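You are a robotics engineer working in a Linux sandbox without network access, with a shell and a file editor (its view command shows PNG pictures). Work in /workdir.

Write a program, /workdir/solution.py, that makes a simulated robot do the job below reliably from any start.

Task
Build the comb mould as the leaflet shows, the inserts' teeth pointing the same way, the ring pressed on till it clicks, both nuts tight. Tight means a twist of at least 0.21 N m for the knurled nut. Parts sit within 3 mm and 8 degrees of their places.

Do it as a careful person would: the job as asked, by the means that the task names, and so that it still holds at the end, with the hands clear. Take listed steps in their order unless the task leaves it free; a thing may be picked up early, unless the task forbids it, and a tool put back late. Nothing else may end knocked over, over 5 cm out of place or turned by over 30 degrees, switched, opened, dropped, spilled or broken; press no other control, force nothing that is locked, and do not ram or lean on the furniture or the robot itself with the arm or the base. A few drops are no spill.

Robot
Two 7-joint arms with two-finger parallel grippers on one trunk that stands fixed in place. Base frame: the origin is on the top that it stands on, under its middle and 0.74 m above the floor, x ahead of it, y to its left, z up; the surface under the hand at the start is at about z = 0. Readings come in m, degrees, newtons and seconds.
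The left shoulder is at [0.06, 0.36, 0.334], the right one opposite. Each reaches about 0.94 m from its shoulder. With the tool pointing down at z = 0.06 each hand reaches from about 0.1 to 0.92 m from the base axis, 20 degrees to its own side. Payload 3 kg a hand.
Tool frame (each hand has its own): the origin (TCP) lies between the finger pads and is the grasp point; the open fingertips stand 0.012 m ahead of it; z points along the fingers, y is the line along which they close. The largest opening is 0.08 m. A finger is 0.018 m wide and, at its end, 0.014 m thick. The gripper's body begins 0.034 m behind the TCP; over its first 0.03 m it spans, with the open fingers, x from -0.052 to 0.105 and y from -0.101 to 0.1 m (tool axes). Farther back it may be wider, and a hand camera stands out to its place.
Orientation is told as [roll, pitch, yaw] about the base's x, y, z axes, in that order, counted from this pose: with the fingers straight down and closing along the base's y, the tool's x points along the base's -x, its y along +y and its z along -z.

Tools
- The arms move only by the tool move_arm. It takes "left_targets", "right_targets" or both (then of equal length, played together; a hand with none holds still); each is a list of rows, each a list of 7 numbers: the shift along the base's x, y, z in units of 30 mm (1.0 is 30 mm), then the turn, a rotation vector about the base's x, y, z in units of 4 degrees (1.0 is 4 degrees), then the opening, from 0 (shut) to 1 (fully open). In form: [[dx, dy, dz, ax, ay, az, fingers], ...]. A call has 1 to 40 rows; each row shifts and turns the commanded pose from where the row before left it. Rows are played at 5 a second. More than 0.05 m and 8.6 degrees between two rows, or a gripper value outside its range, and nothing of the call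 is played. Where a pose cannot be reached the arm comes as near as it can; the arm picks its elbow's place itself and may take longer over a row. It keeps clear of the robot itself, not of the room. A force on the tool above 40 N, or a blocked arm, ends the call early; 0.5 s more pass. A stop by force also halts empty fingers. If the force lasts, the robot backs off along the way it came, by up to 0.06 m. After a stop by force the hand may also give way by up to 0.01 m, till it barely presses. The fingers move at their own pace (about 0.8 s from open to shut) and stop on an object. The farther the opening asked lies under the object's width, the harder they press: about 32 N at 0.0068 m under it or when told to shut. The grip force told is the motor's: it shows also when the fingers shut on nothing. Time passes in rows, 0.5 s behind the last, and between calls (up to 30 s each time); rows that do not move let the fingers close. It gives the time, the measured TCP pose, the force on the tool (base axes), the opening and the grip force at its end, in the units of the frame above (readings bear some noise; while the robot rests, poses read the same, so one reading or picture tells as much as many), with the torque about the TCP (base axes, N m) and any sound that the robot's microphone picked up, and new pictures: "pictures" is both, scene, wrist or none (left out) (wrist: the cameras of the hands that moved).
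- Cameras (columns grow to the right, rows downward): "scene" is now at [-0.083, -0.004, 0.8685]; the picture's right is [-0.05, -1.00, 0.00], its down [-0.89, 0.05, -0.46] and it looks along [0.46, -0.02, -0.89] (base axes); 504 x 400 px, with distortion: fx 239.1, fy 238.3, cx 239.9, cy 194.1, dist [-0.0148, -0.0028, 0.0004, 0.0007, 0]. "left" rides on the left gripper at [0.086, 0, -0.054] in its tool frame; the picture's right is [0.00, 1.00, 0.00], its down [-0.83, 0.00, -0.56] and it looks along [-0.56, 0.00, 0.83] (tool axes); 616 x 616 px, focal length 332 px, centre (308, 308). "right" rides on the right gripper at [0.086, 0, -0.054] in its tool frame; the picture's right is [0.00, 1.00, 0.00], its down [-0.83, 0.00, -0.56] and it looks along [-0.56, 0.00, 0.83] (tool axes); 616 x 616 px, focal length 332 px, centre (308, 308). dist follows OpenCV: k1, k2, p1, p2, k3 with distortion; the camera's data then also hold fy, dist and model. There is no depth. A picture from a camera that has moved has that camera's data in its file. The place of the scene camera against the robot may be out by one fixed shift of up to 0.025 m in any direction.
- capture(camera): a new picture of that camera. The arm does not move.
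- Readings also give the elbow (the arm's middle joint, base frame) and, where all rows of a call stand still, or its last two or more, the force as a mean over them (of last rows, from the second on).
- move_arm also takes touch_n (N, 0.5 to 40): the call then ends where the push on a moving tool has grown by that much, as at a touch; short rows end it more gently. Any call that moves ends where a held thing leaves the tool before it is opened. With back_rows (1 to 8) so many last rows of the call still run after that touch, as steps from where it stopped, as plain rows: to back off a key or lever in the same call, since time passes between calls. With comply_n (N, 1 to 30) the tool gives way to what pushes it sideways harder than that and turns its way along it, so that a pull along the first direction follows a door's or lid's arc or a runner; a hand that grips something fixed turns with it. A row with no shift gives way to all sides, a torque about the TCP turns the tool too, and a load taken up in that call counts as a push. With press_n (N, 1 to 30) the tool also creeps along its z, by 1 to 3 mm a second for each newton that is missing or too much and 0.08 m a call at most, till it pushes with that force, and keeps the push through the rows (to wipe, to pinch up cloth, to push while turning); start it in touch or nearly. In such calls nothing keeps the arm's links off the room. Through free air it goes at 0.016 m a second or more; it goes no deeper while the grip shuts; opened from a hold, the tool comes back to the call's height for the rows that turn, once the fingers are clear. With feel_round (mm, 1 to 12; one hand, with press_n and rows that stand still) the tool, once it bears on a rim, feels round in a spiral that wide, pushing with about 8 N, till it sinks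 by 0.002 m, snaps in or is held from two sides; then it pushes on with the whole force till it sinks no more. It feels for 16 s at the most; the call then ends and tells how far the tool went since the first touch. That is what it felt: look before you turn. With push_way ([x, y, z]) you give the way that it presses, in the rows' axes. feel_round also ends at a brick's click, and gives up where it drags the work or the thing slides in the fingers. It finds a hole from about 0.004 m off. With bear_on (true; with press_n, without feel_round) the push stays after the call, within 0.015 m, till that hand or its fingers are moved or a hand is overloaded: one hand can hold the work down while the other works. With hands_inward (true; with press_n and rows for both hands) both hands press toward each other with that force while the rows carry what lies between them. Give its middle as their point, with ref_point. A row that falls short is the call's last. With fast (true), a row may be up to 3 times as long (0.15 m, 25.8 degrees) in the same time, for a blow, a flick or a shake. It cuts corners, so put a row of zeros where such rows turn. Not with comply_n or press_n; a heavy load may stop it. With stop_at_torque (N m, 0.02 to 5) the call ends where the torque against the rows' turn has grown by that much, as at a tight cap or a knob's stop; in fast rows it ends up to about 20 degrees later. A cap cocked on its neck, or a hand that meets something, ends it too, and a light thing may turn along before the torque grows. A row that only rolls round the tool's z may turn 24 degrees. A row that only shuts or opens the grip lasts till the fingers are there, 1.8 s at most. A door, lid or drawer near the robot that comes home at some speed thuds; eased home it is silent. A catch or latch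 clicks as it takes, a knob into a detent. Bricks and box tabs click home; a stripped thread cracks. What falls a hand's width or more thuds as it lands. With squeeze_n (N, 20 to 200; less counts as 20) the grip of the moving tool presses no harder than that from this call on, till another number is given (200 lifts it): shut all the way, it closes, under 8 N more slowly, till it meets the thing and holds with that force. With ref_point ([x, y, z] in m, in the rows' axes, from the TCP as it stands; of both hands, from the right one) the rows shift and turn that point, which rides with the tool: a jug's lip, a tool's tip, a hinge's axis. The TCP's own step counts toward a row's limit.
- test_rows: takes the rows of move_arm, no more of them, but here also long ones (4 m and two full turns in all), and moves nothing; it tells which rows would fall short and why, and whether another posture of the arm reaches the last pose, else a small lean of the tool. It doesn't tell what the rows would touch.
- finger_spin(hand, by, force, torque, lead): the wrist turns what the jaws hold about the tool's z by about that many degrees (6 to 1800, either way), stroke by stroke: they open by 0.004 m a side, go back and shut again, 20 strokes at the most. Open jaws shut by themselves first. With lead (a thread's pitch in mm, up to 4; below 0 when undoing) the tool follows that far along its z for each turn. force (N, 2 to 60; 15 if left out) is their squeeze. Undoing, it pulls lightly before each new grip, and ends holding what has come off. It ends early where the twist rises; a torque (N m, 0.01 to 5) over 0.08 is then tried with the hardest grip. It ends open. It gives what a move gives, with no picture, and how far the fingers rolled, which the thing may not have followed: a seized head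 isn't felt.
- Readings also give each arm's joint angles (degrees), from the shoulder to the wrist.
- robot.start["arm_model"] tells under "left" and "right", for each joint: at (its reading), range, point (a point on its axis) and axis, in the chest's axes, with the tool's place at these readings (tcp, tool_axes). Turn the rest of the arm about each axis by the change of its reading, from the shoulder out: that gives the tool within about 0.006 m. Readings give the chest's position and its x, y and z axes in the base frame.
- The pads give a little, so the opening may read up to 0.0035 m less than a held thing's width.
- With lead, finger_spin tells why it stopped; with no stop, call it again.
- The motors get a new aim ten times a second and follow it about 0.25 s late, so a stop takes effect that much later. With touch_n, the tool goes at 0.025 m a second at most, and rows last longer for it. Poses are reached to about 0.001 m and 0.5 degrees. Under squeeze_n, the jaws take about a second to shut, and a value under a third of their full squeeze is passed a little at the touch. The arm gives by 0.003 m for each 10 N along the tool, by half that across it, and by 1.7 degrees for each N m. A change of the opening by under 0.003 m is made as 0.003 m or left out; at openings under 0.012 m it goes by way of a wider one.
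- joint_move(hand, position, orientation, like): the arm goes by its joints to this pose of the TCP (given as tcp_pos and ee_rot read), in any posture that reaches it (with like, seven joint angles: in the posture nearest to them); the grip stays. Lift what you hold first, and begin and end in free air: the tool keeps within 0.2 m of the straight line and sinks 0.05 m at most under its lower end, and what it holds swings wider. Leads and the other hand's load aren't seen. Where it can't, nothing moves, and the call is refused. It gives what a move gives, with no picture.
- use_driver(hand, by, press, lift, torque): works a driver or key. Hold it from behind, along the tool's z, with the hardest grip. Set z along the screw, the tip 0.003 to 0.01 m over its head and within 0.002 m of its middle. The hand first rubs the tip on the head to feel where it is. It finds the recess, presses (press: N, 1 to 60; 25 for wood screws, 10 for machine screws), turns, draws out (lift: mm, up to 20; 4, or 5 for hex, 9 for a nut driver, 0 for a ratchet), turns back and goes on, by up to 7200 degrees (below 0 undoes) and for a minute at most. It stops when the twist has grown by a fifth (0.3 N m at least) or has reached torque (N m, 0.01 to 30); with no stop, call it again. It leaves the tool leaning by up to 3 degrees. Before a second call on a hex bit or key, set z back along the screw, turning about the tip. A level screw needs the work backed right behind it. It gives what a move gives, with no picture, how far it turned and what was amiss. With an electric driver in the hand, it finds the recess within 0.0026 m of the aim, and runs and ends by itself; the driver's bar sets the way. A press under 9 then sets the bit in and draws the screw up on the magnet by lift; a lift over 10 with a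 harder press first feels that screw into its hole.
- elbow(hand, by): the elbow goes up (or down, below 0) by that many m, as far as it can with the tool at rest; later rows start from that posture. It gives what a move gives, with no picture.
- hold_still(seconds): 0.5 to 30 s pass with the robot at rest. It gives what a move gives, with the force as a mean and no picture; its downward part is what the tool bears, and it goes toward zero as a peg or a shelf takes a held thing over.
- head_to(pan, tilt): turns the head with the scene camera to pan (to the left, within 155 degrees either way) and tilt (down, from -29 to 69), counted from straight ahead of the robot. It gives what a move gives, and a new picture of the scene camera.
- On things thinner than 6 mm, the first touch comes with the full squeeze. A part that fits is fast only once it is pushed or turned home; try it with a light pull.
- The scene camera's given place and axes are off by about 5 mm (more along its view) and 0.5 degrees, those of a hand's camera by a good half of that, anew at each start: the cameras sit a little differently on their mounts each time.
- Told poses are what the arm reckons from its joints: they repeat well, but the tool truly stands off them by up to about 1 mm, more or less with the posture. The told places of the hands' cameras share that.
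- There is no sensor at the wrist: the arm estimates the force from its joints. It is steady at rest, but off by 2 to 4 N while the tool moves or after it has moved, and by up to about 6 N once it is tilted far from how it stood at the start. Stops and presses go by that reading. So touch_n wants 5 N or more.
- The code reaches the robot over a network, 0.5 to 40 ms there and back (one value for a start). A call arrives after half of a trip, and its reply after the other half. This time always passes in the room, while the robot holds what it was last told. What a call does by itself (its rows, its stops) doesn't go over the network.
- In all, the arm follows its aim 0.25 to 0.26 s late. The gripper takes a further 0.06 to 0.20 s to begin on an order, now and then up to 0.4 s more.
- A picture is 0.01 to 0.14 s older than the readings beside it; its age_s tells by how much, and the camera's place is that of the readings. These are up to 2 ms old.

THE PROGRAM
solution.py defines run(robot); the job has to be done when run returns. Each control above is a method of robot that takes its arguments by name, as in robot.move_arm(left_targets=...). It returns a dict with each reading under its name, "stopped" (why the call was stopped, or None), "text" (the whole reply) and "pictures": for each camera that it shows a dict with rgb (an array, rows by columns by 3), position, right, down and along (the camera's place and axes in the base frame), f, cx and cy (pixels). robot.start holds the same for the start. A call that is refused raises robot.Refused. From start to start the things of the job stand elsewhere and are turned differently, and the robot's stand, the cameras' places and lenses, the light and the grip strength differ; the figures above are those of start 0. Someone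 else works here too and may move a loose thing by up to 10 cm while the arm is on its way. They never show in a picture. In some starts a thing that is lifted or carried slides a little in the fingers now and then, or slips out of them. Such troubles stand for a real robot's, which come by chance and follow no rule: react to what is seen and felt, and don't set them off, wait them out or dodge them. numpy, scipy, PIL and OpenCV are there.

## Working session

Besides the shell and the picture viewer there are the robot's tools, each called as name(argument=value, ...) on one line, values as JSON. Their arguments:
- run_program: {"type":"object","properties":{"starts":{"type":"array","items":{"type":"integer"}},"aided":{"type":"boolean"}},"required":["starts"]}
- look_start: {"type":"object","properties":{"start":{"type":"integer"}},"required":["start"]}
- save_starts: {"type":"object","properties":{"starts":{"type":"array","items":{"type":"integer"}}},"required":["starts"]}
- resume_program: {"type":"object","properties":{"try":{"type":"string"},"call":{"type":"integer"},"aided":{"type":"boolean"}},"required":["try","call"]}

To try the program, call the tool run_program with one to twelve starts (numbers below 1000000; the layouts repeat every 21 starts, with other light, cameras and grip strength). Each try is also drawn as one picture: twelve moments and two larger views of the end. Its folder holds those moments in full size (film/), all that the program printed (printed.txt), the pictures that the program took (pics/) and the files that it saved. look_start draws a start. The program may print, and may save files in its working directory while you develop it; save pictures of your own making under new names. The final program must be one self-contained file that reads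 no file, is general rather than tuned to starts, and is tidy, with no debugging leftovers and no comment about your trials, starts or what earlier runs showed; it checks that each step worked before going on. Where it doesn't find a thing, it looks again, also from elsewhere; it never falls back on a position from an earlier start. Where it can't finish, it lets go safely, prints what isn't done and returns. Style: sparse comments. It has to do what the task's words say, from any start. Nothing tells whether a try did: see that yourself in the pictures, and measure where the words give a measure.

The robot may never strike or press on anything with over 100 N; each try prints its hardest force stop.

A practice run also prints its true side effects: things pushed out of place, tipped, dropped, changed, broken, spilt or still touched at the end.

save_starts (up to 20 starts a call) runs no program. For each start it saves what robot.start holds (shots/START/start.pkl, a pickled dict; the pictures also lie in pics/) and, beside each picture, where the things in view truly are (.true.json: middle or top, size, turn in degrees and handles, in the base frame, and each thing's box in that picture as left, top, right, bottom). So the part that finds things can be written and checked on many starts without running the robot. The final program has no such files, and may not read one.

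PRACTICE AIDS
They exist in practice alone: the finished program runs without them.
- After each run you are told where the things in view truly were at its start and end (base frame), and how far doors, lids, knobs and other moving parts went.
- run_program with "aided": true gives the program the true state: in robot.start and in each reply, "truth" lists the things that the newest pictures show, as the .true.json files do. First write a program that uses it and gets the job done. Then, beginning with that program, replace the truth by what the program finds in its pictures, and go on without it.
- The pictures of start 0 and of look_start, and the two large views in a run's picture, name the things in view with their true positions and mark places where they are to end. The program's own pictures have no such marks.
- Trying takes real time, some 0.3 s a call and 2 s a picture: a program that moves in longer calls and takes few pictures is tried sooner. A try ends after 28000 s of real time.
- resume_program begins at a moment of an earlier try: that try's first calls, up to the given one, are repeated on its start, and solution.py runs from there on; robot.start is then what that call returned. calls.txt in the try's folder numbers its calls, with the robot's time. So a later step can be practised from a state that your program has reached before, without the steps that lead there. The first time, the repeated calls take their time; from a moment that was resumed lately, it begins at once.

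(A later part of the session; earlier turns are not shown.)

run_program(starts=[2])

```text
start 2: the program ran to its end; ended at 67 s after 25 calls; force stops 2, the hardest at 40 N; side effects: none; picture: runs/008_start2/film.png
truly, at the start (base frame, m): mould base middle [0.446, 0.169, 0.049], turned -90.0 degrees; ejector plate middle [0.314, 0.197, 0.024], turned -41.0 degrees; spacer block middle [0.507, 0.309, 0.016], turned 66.0 degrees; return spring middle [0.372, 0.382, 0.011], turned 40.0 degrees; return spring middle [0.565, 0.211, 0.011], turned -44.0 degrees; cavity plate middle [0.494, 0.402, 0.008], turned -9.0 degrees; brass comb insert middle [0.346, 0.44, 0.007], turned -96.0 degrees; copper comb insert middle [0.256, 0.312, 0.007], turned -116.0 degrees; guide bush middle [0.484, -0.058, 0.007], turned -1.0 degrees; guide bush middle [0.407, -0.001, 0.007], turned -64.0 degrees; top plate middle [0.566, -0.132, 0.01], turned 95.0 degrees; sprue bush middle [0.437, -0.258, 0.012], turned 13.0 degrees; locating ring middle [0.485, 0.02, 0.006], turned -104.0 degrees; knurled nut middle [0.266, -0.001, 0.008], turned 113.0 degrees; knurled nut middle [0.322, 0.07, 0.008], turned 107.0 degrees; bush stand middle [0.435, -0.095, 0.007], turned -90.0 degrees
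truly, at the end (base frame, m): mould base middle [0.446, 0.169, 0.049], turned -90.0 degrees; ejector plate middle [0.314, 0.197, 0.024], turned -41.0 degrees; spacer block middle [0.507, 0.309, 0.016], turned 66.0 degrees; return spring middle [0.372, 0.382, 0.011], turned 40.0 degrees; spacer block middle [0.239, 0.425, 0.016], turned -31.0 degrees; return spring middle [0.565, 0.211, 0.011], turned -44.0 degrees; cavity plate middle [0.494, 0.402, 0.008], turned -9.0 degrees; brass comb insert middle [0.346, 0.44, 0.007], turned -96.0 degrees; copper comb insert middle [0.256, 0.312, 0.007], turned -116.0 degrees; guide bush middle [0.484, -0.058, 0.007], turned -1.0 degrees; guide bush middle [0.407, -0.001, 0.007], turned -64.0 degrees; top plate middle [0.566, -0.132, 0.01], turned 95.0 degrees; sprue bush middle [0.437, -0.258, 0.012], turned 13.0 degrees; locating ring middle [0.485, 0.02, 0.006], turned -104.0 degrees; knurled nut middle [0.266, -0.001, 0.008], turned 113.0 degrees; knurled nut middle [0.322, 0.07, 0.008], turned 107.0 degrees
y_b 0.439 stopped in row 5 (left hand): the force on the tool changed by as much as was asked; the commanded pose now lies on the row's line, as far along as the tool got [-1.6, 2.9, 2.9]
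!! time_s: 45.5
left_tcp_pos: [0.8229, 0.4239, 0.4013]
left_ee_rot: [3.7, -89.0, -5.0]
left_force: [-0.5, 2.6, 2.1]
left_ft_torque: [-0.03, -0.1, -0.44]
left_opening: 0.0
left_gripper_force: 0.0
left_joint angles: [48.9, 35.4, -62.9, 101.9, 163.6, 35.5, -135.3]
left_elbow: [0.2561, 0.2469, 0.5699]
left hand out of reach, approached as far as the arm can: row 2 (row 2: joint 5 at its end (1 is at the shoulder); short by 0.024 m and 0.0 degrees)
right_tcp_pos: [0.543, -0.0576, 0.3516]
right_ee_rot: [0.0, 0.1, 0.0]
right_force: [-1.4, -1.2, 0.1]
right_ft_torque: [-0.07, -0.05, 0.12]
right_opening: 0
!! time_s: 46.5
left_tcp_pos: [0.8195, 0.4042, 0.402]
left_ee_rot: [-6.9, -88.0, 5.1]
left_force: [-1.4, 1.9, 1.8]
left_ft_torque: [-0.07, 0.06, -0.34]
left_opening: 0.0
left_gripper_force: 0.1
left_joint angles: [56.7, 42.2, -71.4, 103.1, 163.5, 35.7, -126.4]
left_elbow: [0.2532, 0.2091, 0.55]
left hand out of reach, approached as far as the arm can: row 1 (row 1: joint 5 at its end (1 is at the shoulder); short by 0.012 m and 1.0 degrees)
right_tcp_pos: [0.5431, -0.0577, 0.3516]
right_ee_rot: [0.0, 0.1, 0.0]
right_force: [-0.1, -2.2, -1.9]
right_ft_torque: [-0.01, 0.09, 0.11]
right_opening: 0.0
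0.3 0.4 [0.8618 0.4037 0.403 ] y_b 0.439 stopped in row 4 (left hand): the force on the tool changed by as much as was asked; the commanded pose now lies on the row's line, as far along as the tool got [-2.1, 1.6, 1.6]
!! time_s: 49.8
left_tcp_pos: [0.8558, 0.3934, 0.4021]
left_ee_rot: [-4.1, -88.1, 2.4]
left_force: [-0.9, 3.0, 2.2]
left_ft_torque: [-0.1, -0.01, -0.43]
left_opening: 0.0
left_gripper_force: 0.0
left_joint angles: [50.3, 46.3, -66.7, 93.3, 164.2, 31.7, -124.5]
left_elbow: [0.279, 0.2149, 0.529]
left hand out of reach, approached as far as the arm can: row 1 (row 1: joint 5 at its end (1 is at the shoulder); short by 0.018 m and 0.0 degrees)
right_tcp_pos: [0.5431, -0.0576, 0.3516]
right_ee_rot: [0.0, 0.1, 0.0]
right_force: [-0.7, -1.3, -1.8]
right_ft_torque: [-0.1, -0.02, 0.05]
right_opening: 0.0
0.6 0.6 [0.9315 0.5993 0.5997] y_b 0.508 None [0.7, 1.0, 3.1]
0.47 0.6 [0.89   0.4702 0.5996] y_b 0.467 stopped in row 7 (left hand): the force on the tool changed by as much as was asked; the commanded pose now lies on the row's line, as far along as the tool got [0.9, 3.5, 0.4]
```

```bash
cd /workdir && ls -R src tools runs | head -80 && cat src/a_geom.py src/b_shapes.py
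```

```text
runs:
003_start15
004_start2
005_start2
006_start2
007_start0
008_start2

runs/003_start15:
calls.txt
film
film.png
pics
printed.txt
solution.py

runs/003_start15/film:
00_0s.png
01_0s.png
02_0s.png
03_6s.png
04_6s.png
05_6s.png
06_6s.png
07_6s.png
08_6s.png
09_10s.png
10_10s.png
11_10s.png

runs/003_start15/pics:
000_left.json
000_left.png
000_right.json
000_right.png
000_scene.json
000_scene.png
001_left.json
001_left.png
002_left.json
002_left.png
003_left.json
003_left.png
004_left.json
004_left.png
006_left.json
006_left.png
007_left.json
007_left.png
008_left.json
008_left.png

runs/004_start2:
calls.txt
close.pkl
film
film.png
pics
printed.txt
solution.py

runs/004_start2/film:
00_0s.png
01_11s.png
02_24s.png
03_35s.png
04_46s.png
05_59s.png
06_65s.png
07_76s.png
08_89s.png
09_99s.png
10_112s.png
11_122s.png

runs/004_start2/pics:
000_left.json
000_left.png
000_right.json
000_right.png
"""Builds the comb mould: finds the parts with the cameras and stacks them in the leaflet's order."""
import copy
import heapq
import itertools

import cv2
import numpy as np
from scipy import ndimage
from scipy.spatial.transform import Rotation

MM = 1e-3
HANDS = ("left", "right")
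DOWN = np.diag([-1.0, 1.0, -1.0, 1.0])


# ---------------------------------------------------------------- geometry

def shift(x=0.0, y=0.0, z=0.0):
    T = np.eye(4)
    T[:3, 3] = x, y, z
    return T


def turn(x=0.0, y=0.0, z=0.0):
    T = np.eye(4)
    T[:3, :3] = Rotation.from_rotvec([x, y, z], degrees=True).as_matrix()
    return T


def planar(x, y, yaw=0.0, z=0.0):
    return shift(x, y, z) @ turn(z=yaw)


def nudge(v):
    """The pose change for three shifts (m) and a rotation vector (rad)."""
    return shift(*v[:3]) @ turn(*np.degrees(v[3:6]))


def inv(T):
    return np.linalg.inv(T)


def apply(T, points):
    return points @ np.swapaxes(T[..., :3, :3], -1, -2) + T[..., None, :3, 3]


def yaw_of(T):
    return np.degrees(np.arctan2(T[1, 0], T[0, 0]))


def tilt_of(T):
    return np.degrees(np.arccos(min(1.0, abs(T[2, 2]))))


def rotvec_of(T):
    return Rotation.from_matrix(T[..., :3, :3]).as_rotvec()


def flat(T, z=0.0):
    return planar(T[0, 3], T[1, 3], yaw_of(T), z)


def gap(A, B):
    return float(np.hypot(*(A[:2, 3] - B[:2, 3])))


def wrap(angle, period=360.0):
    return (angle + period / 2) % period - period / 2


def unit(v):
    return v / (np.linalg.norm(v, axis=-1, keepdims=True) + 1e-12)


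def grid(*axes):
    return np.stack(np.meshgrid(*axes, indexing="ij"), -1).reshape(-1, len(axes))


def span(a, b, step):
    return np.linspace(a, b, int(np.ceil(np.linalg.norm(np.subtract(b, a)) / step)) + 1)


# ---------------------------------------------------------------- shapes

class Shape:
    """Edges to match in pictures and boxes that take up room; sizes are given in mm."""

    def __init__(self, length, width, height, period=180.0, step=1.5):
        self.size = np.array([length, width, height]) * MM
        self.period, self.step = period, step
        self.round = period == 0
        self.rows = np.zeros((0, 11))
        self.boxes = np.zeros((0, 6))

    def edge(self, points, tangents, facing=(0, 0, 1), radius=0.0, weight=1.0):
        columns = (points * MM, tangents, facing, [radius * MM], [weight])
        rows = [np.broadcast_to(c, (len(points), np.shape(c)[-1])) for c in columns]
        self.rows = np.vstack([self.rows, np.hstack(rows)])
        return self

    def line(self, a, b, **how):
        return self.edge(span(a, b, self.step), unit(np.subtract(b, a)), **how)

    def frame(self, length, width, z, foot=False, corner=3, weight=1.0):
        for n, reach, half in (((1, 0, 0), length, width), ((0, 1, 0), width, length)):
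            for out in (np.array(n), -np.array(n)):
                middle, side = out * reach / 2 + (0, 0, z), np.cross((0, 0, 1), out) * (half / 2 - corner)
                self.line(middle - side, middle + side, facing=out if foot else (0, 0, 1), weight=weight)
        return self

    def circle(self, diameter, z, at=((0, 0),), foot=False, weight=1.0):
        a = np.linspace(0, 2 * np.pi, max(16, int(np.pi * diameter / min(self.step, 1.0))), endpoint=False)
        out = np.column_stack([np.cos(a), np.sin(a), 0 * a])
        for x, y in at:
            self.edge(out * diameter / 2 + (x, y, z), np.cross((0, 0, 1), out),
                      facing=out if foot else (0, 0, 1), weight=weight)
        return self

    def box(self, length, width, low, high, at=((0, 0),)):
        for x, y in at:
            box = np.array([x, y, (low + high) / 2, length / 2, width / 2, (high - low) / 2])
            self.boxes = np.vstack([self.boxes, box * MM])
        return self

    def slab(self, length, width, height):
        self.box(length, width, 0, height).frame(length, width, height)
        return self.frame(length, width, 0, foot=True, weight=0.3)

    def rod(self, diameter, low, high, at=((0, 0),), weight=1.0):
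        for (x, y), side in itertools.product(at, (-1, 1)):
            self.line((x, y, low + 1), (x, y, high - 1.5), facing=(0, 0, 0),
                      radius=side * diameter / 2, weight=weight)
        return self.box(diameter, diameter, low, high, at)

    def drum(self, diameter, height, weight=1.0):
        return self.rod(diameter, 0, height, weight=weight).circle(diameter, 0, foot=True, weight=0.5 * weight)


def pair(x, y=0):
    return (-x, -y), (x, y)


def comb_insert(side, teeth):
    """Half of the comb: the teeth point along -y and the spine is closed towards side * x."""
    s = Shape(50, 38, 14, period=360, step=1.0).slab(50, 38, 14)
    s.line((side * 17, 14.5, 14), (-side * 23, 14.5, 14)).line((side * 21, 7, 14), (side * 21, 11, 14))
    for x, width in teeth:
        for e in (-1, 1):
            s.edge(span((x + e * width / 2, 4, 14), (x + e * width / 3, -14, 14), 3), (0, 1, 0), weight=0.3)
    return s


STUD, RETURN_PIN, EJECTOR_PIN = 66, 38, 16
SHAPES = {
    "base": Shape(190, 90, 97, step=2.0).slab(190, 90, 14).rod(8, 14, 97, pair(STUD)).circle(6.4, 97, pair(STUD)),
    "spacer": Shape(24, 56, 32).slab(24, 56, 32).circle(9.2, 32).circle(6.2, 32, pair(0, 19)),
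    "ejector": Shape(100, 50, 48).slab(100, 50, 10).circle(6.8, 10, pair(0, 15))
    .rod(8, 10, 35, pair(RETURN_PIN), 0.5).rod(5, 10, 48, pair(EJECTOR_PIN), 0.5),
    "spring": Shape(16, 16, 22, 0).drum(15.6, 22, 0.5).circle(15.6, 20.5).circle(9.4, 20.5),
    "cavity": Shape(160, 56, 16, step=2.0).slab(160, 56, 16).frame(101, 39, 16, corner=1).circle(8.8, 16, pair(STUD))
    .circle(9.4, 8, pair(RETURN_PIN)).circle(6.4, 8, pair(EJECTOR_PIN)),
    "brass": comb_insert(-1, [(-12.5 + 7 * i, 2.8) for i in range(6)]),
    "copper": comb_insert(1, [(-21.9 + 3.63 * i, 1.4) for i in range(12)]),
    "bush": Shape(16, 16, 14, 0).drum(16, 14).circle(14, 14).circle(8.8, 14),
    "top": Shape(160, 56, 20, step=2.0).slab(160, 56, 20).circle(16.6, 20, pair(STUD)).circle(12.4, 20),
    "sprue": Shape(22, 22, 23, 0).box(22, 22, 0, 23).circle(21, 18.5).circle(14.5, 23),
    "ring": Shape(42, 42, 12, 0).drum(42, 12).circle(41, 12).circle(15.6, 12),
    "nut": Shape(30, 30, 16, 0).drum(30, 16).circle(30, 16).circle(8.6, 16),
    "stand": Shape(36, 36, 14, 90).slab(36, 36, 14).circle(14, 14),
}


def leaflet_point(u, v):
    """A place on the leaflet's face in mm: u to the right of its middle, v up from its foot."""
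    return np.array([u, -93 + 0.472 * v, 3 + 0.882 * v])


def leaflet_shape():
    s = Shape(420, 193, 265, period=360, step=10)
    for left, right, low, high in ((-210, 210, 0, 297), (48, 193, 11, 82)):
        corners = [leaflet_point(*c) for c in ((left, low), (right, low), (right, high), (left, high))]
        for a, b in zip(corners, np.roll(corners, 1, 0)):
            s.line(a, b, facing=(0, -0.882, 0.472))
    for v in range(0, 297, 33):
        _, y, z = leaflet_point(0, v + 33)
        s.box(420, 93 - y, z - 29, z, [(0, (93 + y) / 2 + 2)])
    return s


def tape_shape():
    s = Shape(790, 290, 0, step=8)
    for x, size in itertools.product((-252, 252), (290, 270)):
        s.rows = np.vstack([s.rows, Shape(0, 0, 0, step=8).frame(size, size, 0, corner=12).rows + x * MM * np.eye(11)[0]])
    return s


def fingers_shape():
    """The edges of the open fingers that their own camera sees, in the tool frame."""
    s = Shape(18, 120, 40, period=360, step=1.0)
    ends = (((9, 49.1, -4), (9, 49.1, 9)), ((9, 54.1, -4), (9, 54.1, 9)), ((9, 41, 10.1), (9, 53, 10.1)),
            ((9, 48.6, -6), (9, 57, -19)), ((9, 56, -6), (9, 61, -13.2)), ((8, 48, -5.2), (-8, 48, -5.2)))
    for side, line in itertools.product((-1, 1), ends):
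        s.line(*np.multiply(line, (1, side, 1)), facing=(1, 0, 0))
    return s
```

```bash
cd /workdir && cat src/c_vision.py src/d_find.py
```

```text
# ---------------------------------------------------------------- pictures

class Thing:
    def __init__(self, kind, pose, shape=None):
        self.kind, self.pose, self.shape = kind, pose, shape or SHAPES[kind]
        self.seated = False

    def blocks(self):
        return [(self.pose @ shift(*b[:3]), b[3:]) for b in self.shape.boxes]


class Eye:
    """How a camera truly sits against its told place."""

    def __init__(self):
        self.error = np.zeros(6)


class View:
    def __init__(self, picture, eye, mount=None, opening=0.08):
        self.eye, self.mount = eye, mount
        self.told = np.eye(4)
        axes = np.array([picture[k] for k in ("right", "down", "along")]).T
        self.told[:3, :3] = Rotation.from_matrix(axes).as_matrix()
        self.told[:3, 3] = picture["position"]
        self.focal = np.array([picture["f"], picture.get("fy", picture["f"])])
        self.middle = np.array([picture["cx"], picture["cy"]]) - 0.5
        self.radial = picture.get("dist", [0, 0])[:2]
        self.rgb = np.ascontiguousarray(picture["rgb"], np.uint8)
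        self.tool = None if mount is None else self.told @ inv(mount)
        self.blind = [] if mount is None else [(self.tool @ T, half) for T, half in hand_boxes(opening)[:5]]
        self.cached_field = None

    @property
    def pose(self):
        return self.told @ nudge(self.eye.error)

    def project(self, points):
        pose = self.pose
        c = (points - pose[:3, 3]) @ pose[:3, :3]
        uv = c[..., :2] / np.maximum(c[..., 2:], 1e-3)
        r2 = np.minimum((uv ** 2).sum(-1, keepdims=True), 3.0)
        return uv * (1 + self.radial[0] * r2 + self.radial[1] * r2 ** 2) * self.focal + self.middle

    def inside(self, uv, border=5):
        return ((uv > border) & (uv < np.array(self.rgb.shape[1::-1]) - 1 - border)).all(-1)

    def sample(self, uv, image=None):
        image = self.rgb.astype(np.float32) if image is None else image
        flat_uv = np.clip(uv.reshape(-1, 2), -9, 9999).astype(np.float32)
        count = len(flat_uv)
        padded = np.resize(flat_uv, (count // 1024 + 1, 1024, 2))
        out = cv2.remap(image, padded, None, cv2.INTER_LINEAR)
        return out.reshape(padded.size // 2, -1)[:count].reshape(*uv.shape[:-1], -1)

    def sees(self, points, blocks=()):
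        """Which points lie in the picture with neither the hand nor a block before them."""
        seen = self.inside(self.project(points))
        camera = self.pose[:3, 3]
        for T, half in [*self.blind, *blocks]:
            a, b = (points[seen] - T[:3, 3]) @ T[:3, :3], (camera - T[:3, 3]) @ T[:3, :3]
            with np.errstate(all="ignore"):
                t0, t1 = (-half - a) / (b - a), (half - a) / (b - a)
            enter, leave = np.minimum(t0, t1).max(1), np.maximum(t0, t1).min(1)
            seen[seen] = ~((enter < leave) & (leave > 0.01) & (enter < 1))
        return seen

    @property
    def field(self):
        if self.cached_field is None:
            self.cached_field = direction_field(self.rgb, 1.0)
        return self.cached_field


def direction_field(image, blur):
    """Edge direction as a doubled-angle vector that is about 1 long on any clear edge."""
    level = cv2.GaussianBlur(np.log(image.astype(np.float32) + 20), (0, 0), 0.7)
    gu, gv = (cv2.Sobel(level, cv2.CV_32F, *d, scale=1 / 8) for d in ((1, 0), (0, 1)))
    tensor = np.dstack([(gu * gu - gv * gv).sum(2), 2 * (gu * gv).sum(2), (gu * gu + gv * gv).sum(2)])
    tensor = cv2.GaussianBlur(tensor, (0, 0), blur)
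    around = cv2.GaussianBlur(tensor[..., 2], (0, 0), 3 * blur)
    return tensor[..., :2] / (0.75 * tensor[..., 2] + 0.5 * around + 0.035 ** 2)[..., None]


def outline(view, thing, others=()):
    """The thing's edge points that the view can show: places and tangents in its own frame, weights."""
    rows = thing.shape.rows
    to_camera = unit(apply(inv(thing.pose), view.pose[None, :3, 3]) - rows[:, :3])
    points = rows[:, :3] + rows[:, 9:10] * unit(np.cross(rows[:, 3:6], to_camera))
    facing = (rows[:, 6:9] * to_camera).sum(1)
    seen = np.where(rows[:, 6:9].any(1), facing > 0.12, np.abs(to_camera[:, 2]) < 0.97)
    blocks = [b for o in others if o is not thing and gap(o.pose, thing.pose) < 0.4 for b in o.blocks()]
    seen[seen] = view.sees(apply(thing.pose, points[seen]), blocks)
    low = seen & (rows[:, 9] == 0) & (rows[:, 2] < thing.shape.size[2] - MM)
    if len(thing.shape.boxes) > 1:
        seen[low] = view.sees(apply(thing.pose, points[low]), thing.blocks()[1:])
    return points[seen], rows[seen, 3:6], rows[seen, 10]


def image_edges(view, pose, points, tangents):
    uv = view.project(apply(pose, points))
    along = unit(view.project(apply(pose, points + tangents * 1e-4)) - uv)
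    return uv, np.stack([-along[..., 1], along[..., 0]], -1)


def edge_scores(views, thing, poses, others=(), most=120):
    """How well the pictures' edge directions agree with the thing at each of the poses."""
    total, weights = np.zeros(len(poses)), 1e-9
    for view in views:
        points, tangents, weight = outline(view, thing, others)
        if len(points) < 8:
            continue
        pick = np.linspace(0, len(points) - 1, min(most, len(points))).astype(int)
        for start in range(0, len(poses), 2000):
            uv, n = image_edges(view, poses[start:start + 2000], points[pick], tangents[pick])
            f = view.sample(uv, view.field)
            match = f[..., 0] * (n[..., 0] ** 2 - n[..., 1] ** 2) + f[..., 1] * 2 * n[..., 0] * n[..., 1]
            total[start:start + 2000] += match @ weight[pick] * len(points) / len(pick)
        weights += weight.sum()
    return total / weights


def pose_grid(pose, reach, step, swing=0.0, turn_step=1.0):
    offsets = np.arange(-round(reach / step), round(reach / step) + 1) * step
    turns = np.arange(-round(swing / turn_step), round(swing / turn_step) + 1) * turn_step
    return placed(pose, grid(offsets, offsets, turns))


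def placed(frame, xy_yaw):
    T = np.tile(np.eye(4), (len(xy_yaw), 1, 1))
    T[:, :2, 3] = xy_yaw[:, :2]
    T[:, :3, :3] = Rotation.from_euler("z", xy_yaw[:, 2:], degrees=True).as_matrix()
    return frame @ T


def search(views, thing, reach, swing=0.0, others=()):
    """Moves the thing in its own plane to where it matches best."""
    distance = min(np.linalg.norm(v.pose[:3, 3] - thing.pose[:3, 3]) / v.focal[0] for v in views)
    step = max(2 * distance, reach / 15)
    turn_step = np.degrees(2 * step / np.hypot(*thing.shape.size[:2]))
    poses = pose_grid(thing.pose, reach, step, 0 if thing.shape.round else swing, turn_step)
    scores = edge_scores(views, thing, poses, others)
    thing.pose = poses[scores.argmax()]
    return scores.max()


def find_edges(view, uv, normal, reach):
    """Offset along each normal to the nearest strong edge, its strength and which side is brighter."""
    s = np.arange(-reach - 2, reach + 2.1, 0.5)
    across = np.array([-1.2, 0, 1.2])[:, None, None, None] * (normal[:, ::-1] * (1, -1))[:, None]
    profile = view.sample(uv[:, None] + s[:, None] * normal[:, None] + across).mean(0)
    slope = 2 * ndimage.gaussian_filter1d(profile, 1.2, axis=1, order=1)
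    strength = np.linalg.norm(slope, axis=2)
    peak = (strength[:, 1:-1] > strength[:, :-2]) & (strength[:, 1:-1] >= strength[:, 2:]) & (abs(s[1:-1]) <= reach)
    k = (peak * np.sqrt(strength[:, 1:-1]) * np.exp(-(s[1:-1] / reach) ** 2)).argmax(1) + 1
    i = np.arange(len(uv))
    a, b, c = strength[i, k - 1], strength[i, k], strength[i, k + 1]
    offset = s[k] + 0.25 * (a - c) / np.minimum(a - 2 * b + c, -1e-6) * peak[i, k - 1]
    clear = peak[i, k - 1] * b / np.sqrt(profile[i, k].mean(1) + 20)
    return offset, clear, np.sign(slope[i, k].sum(1))


def sigma(xy, z, tilt, yaw):
    return np.array([xy * MM, xy * MM, z * MM, *np.radians([tilt, tilt, yaw])])


ON_BENCH = sigma(20, 0.4, 0.1, 10)
EYE_SIGMA = sigma(6, 6, 0.5, 0.5)


def fit(views, things, others=(), spread=ON_BENCH, eyes=(), reaches=(4, 3, 2, 2, 1.5, 1.5), anchors=None):
    """Fits the poses, and the given eyes, to the pictures' edges; gives each thing's share of matched edge."""
    anchors = anchors or [t.pose.copy() for t in things]
    count = 6 * (len(things) + len(eyes))
    for reach in reaches:
        H, g, tally = np.zeros((count, count)), np.zeros(count), np.zeros((len(things), 2))
        for (k, thing), view in itertools.product(enumerate(things), views):
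            points, tangents, weight = outline(view, thing, others)
            if len(points) < 8:
                continue
            uv, normal = image_edges(view, thing.pose, points, tangents)
            offset, clear, bright = find_edges(view, uv, normal, reach)
            good = clear ** 2 / (clear ** 2 + 0.4 ** 2)
            tally[k] += (weight * good) @ np.exp(-offset ** 2 / 2), weight.sum()
            to_camera = inv(view.pose) @ thing.pose
            c = apply(to_camera, points)
            pull = np.column_stack([normal, -(normal * c[:, :2]).sum(1) / c[:, 2]]) * view.focal[0] / c[:, 2:]
            own = pull @ to_camera[:3, :3]
            J, columns = [own, np.cross(points, own)], list(range(6 * k, 6 * k + 6))
            if view.eye in eyes:
                J += [-pull, -np.cross(c, pull)]
                columns += list(6 * (len(things) + eyes.index(view.eye)) + np.arange(6))
            J = np.hstack(J)
            w = weight * good / (1 + (offset / (0.4 * reach)) ** 2) ** 2
            # Glare shifts all edges of a thing towards their dark side; that shift is solved for and dropped.
            glare = np.column_stack([J, offset]).T @ (w * bright)
            norm = w.sum() + 4
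            H[np.ix_(columns, columns)] += J.T @ (J * w[:, None]) - np.outer(glare[:-1], glare[:-1]) / norm
            g[columns] += J.T @ (w * offset) - glare[:-1] * glare[-1] / norm
        off = [inv(a) @ t.pose for a, t in zip(anchors, things)]
        off = np.concatenate([np.r_[D[:3, 3], rotvec_of(D)] for D in off] + [e.error for e in eyes])
        stiff = np.concatenate([spread] * len(things) + [EYE_SIGMA] * len(eyes)) ** -2
        steps = np.linalg.solve(H + np.diag(stiff), g - stiff * off).reshape(-1, 6)
        for thing, step in zip(things, steps):
            thing.pose = thing.pose @ nudge(step)
        for eye, step in zip(eyes, steps[len(things):]):
            eye.error = eye.error + step
    return tally[:, 0] / (tally[:, 1] + 5)


# ---------------------------------------------------------------- finding things

BENCH_LENGTH, BENCH_BACK, BENCH_FRONT, WINDOW_RECESS = 1.3, 0.405, -0.49, 0.06


def plane(xs, ys, z):
    return np.dstack([*np.meshgrid(xs, ys, indexing="ij"), np.full((len(xs), len(ys)), z)])


def find_bench(view):
    """The frame between the two taped squares; its y runs towards the wall or away from it."""
    step = 4 * MM
    xs, ys = np.arange(-0.3, 1.3, step), np.arange(-0.8, 0.9, step)
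    rgb = view.sample(view.project(plane(xs, ys, 0.0)))
    yellow = (rgb[..., :2].min(2) - rgb[..., 2]) / (rgb.mean(2) + 30)
    tape = np.clip(yellow - cv2.medianBlur(yellow, 5), -0.1, 0.25)
    tape = cv2.GaussianBlur(tape, (0, 0), 0.8)
    side = Shape(0, 0, 0, step=8).frame(280, 280, 0).rows[:, :3]
    lines = np.vstack([side + (x, 0, 0) for x in (-0.252, 0.252)])
    best = (-1, None)
    for yaw in np.arange(0, 180, 0.75):
        kernel = np.zeros((221, 221), np.float32)
        kernel[tuple((apply(turn(z=yaw), lines)[:, :2] / step + 110.5).astype(int).T)] = 1 / len(lines)
        scores = cv2.filter2D(tape, -1, kernel, borderType=cv2.BORDER_CONSTANT)
        i, j = np.unravel_index(scores.argmax(), scores.shape)
        best = max(best, (scores[i, j], planar(xs[i], ys[j], yaw)), key=lambda b: b[0])
    return best


def find_leaflet(view, bench):
    """Match, the leaflet, and the bench frame turned so that its y runs towards the wall."""
    found = []
    for frame in (bench, bench @ turn(z=180)):
        leaflet = Thing("leaflet", frame @ shift(0, 0.27), leaflet_shape())
        places = grid(np.arange(-0.4, 0.4, 0.006), np.arange(0.15, 0.36, 0.006), np.arange(-15, 16, 1.5))
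        poses = placed(frame, places)
        in_sight = view.inside(view.project(apply(poses, leaflet.shape.rows[::8, :3]))).mean(1)
        share = len(outline(view, leaflet)[0]) / len(leaflet.shape.rows)
        scores = edge_scores([view], leaflet, poses, most=90) * np.minimum(in_sight, share)
        leaflet.pose = poses[scores.argmax()]
        found.append((scores.max(), leaflet, frame))
    return max(found, key=lambda f: f[0])


def sight_fingers(views):
    """Sets a hand camera's offset from where its own open fingers show; gives their match."""
    mean = copy.copy(views[0])
    mean.rgb = np.mean([v.rgb for v in views], 0).astype(np.uint8)
    mean.told, mean.blind, mean.cached_field = mean.mount, [], None
    mean.eye.error = np.zeros(6)
    fingers = Thing("fingers", np.eye(4), fingers_shape())
    offsets = grid(*[np.arange(-14, 14.1, 0.8) * MM] * 3)
    poses = np.tile(np.eye(4), (len(offsets), 1, 1))
    poses[:, :3, 3] = -offsets @ mean.mount[:3, :3].T
    mean.eye.error[:3] = offsets[edge_scores([mean], fingers, poses, most=70).argmax()]
    return fit([mean], [fingers], spread=np.full(6, 1e-5), eyes=[mean.eye])[0]
```

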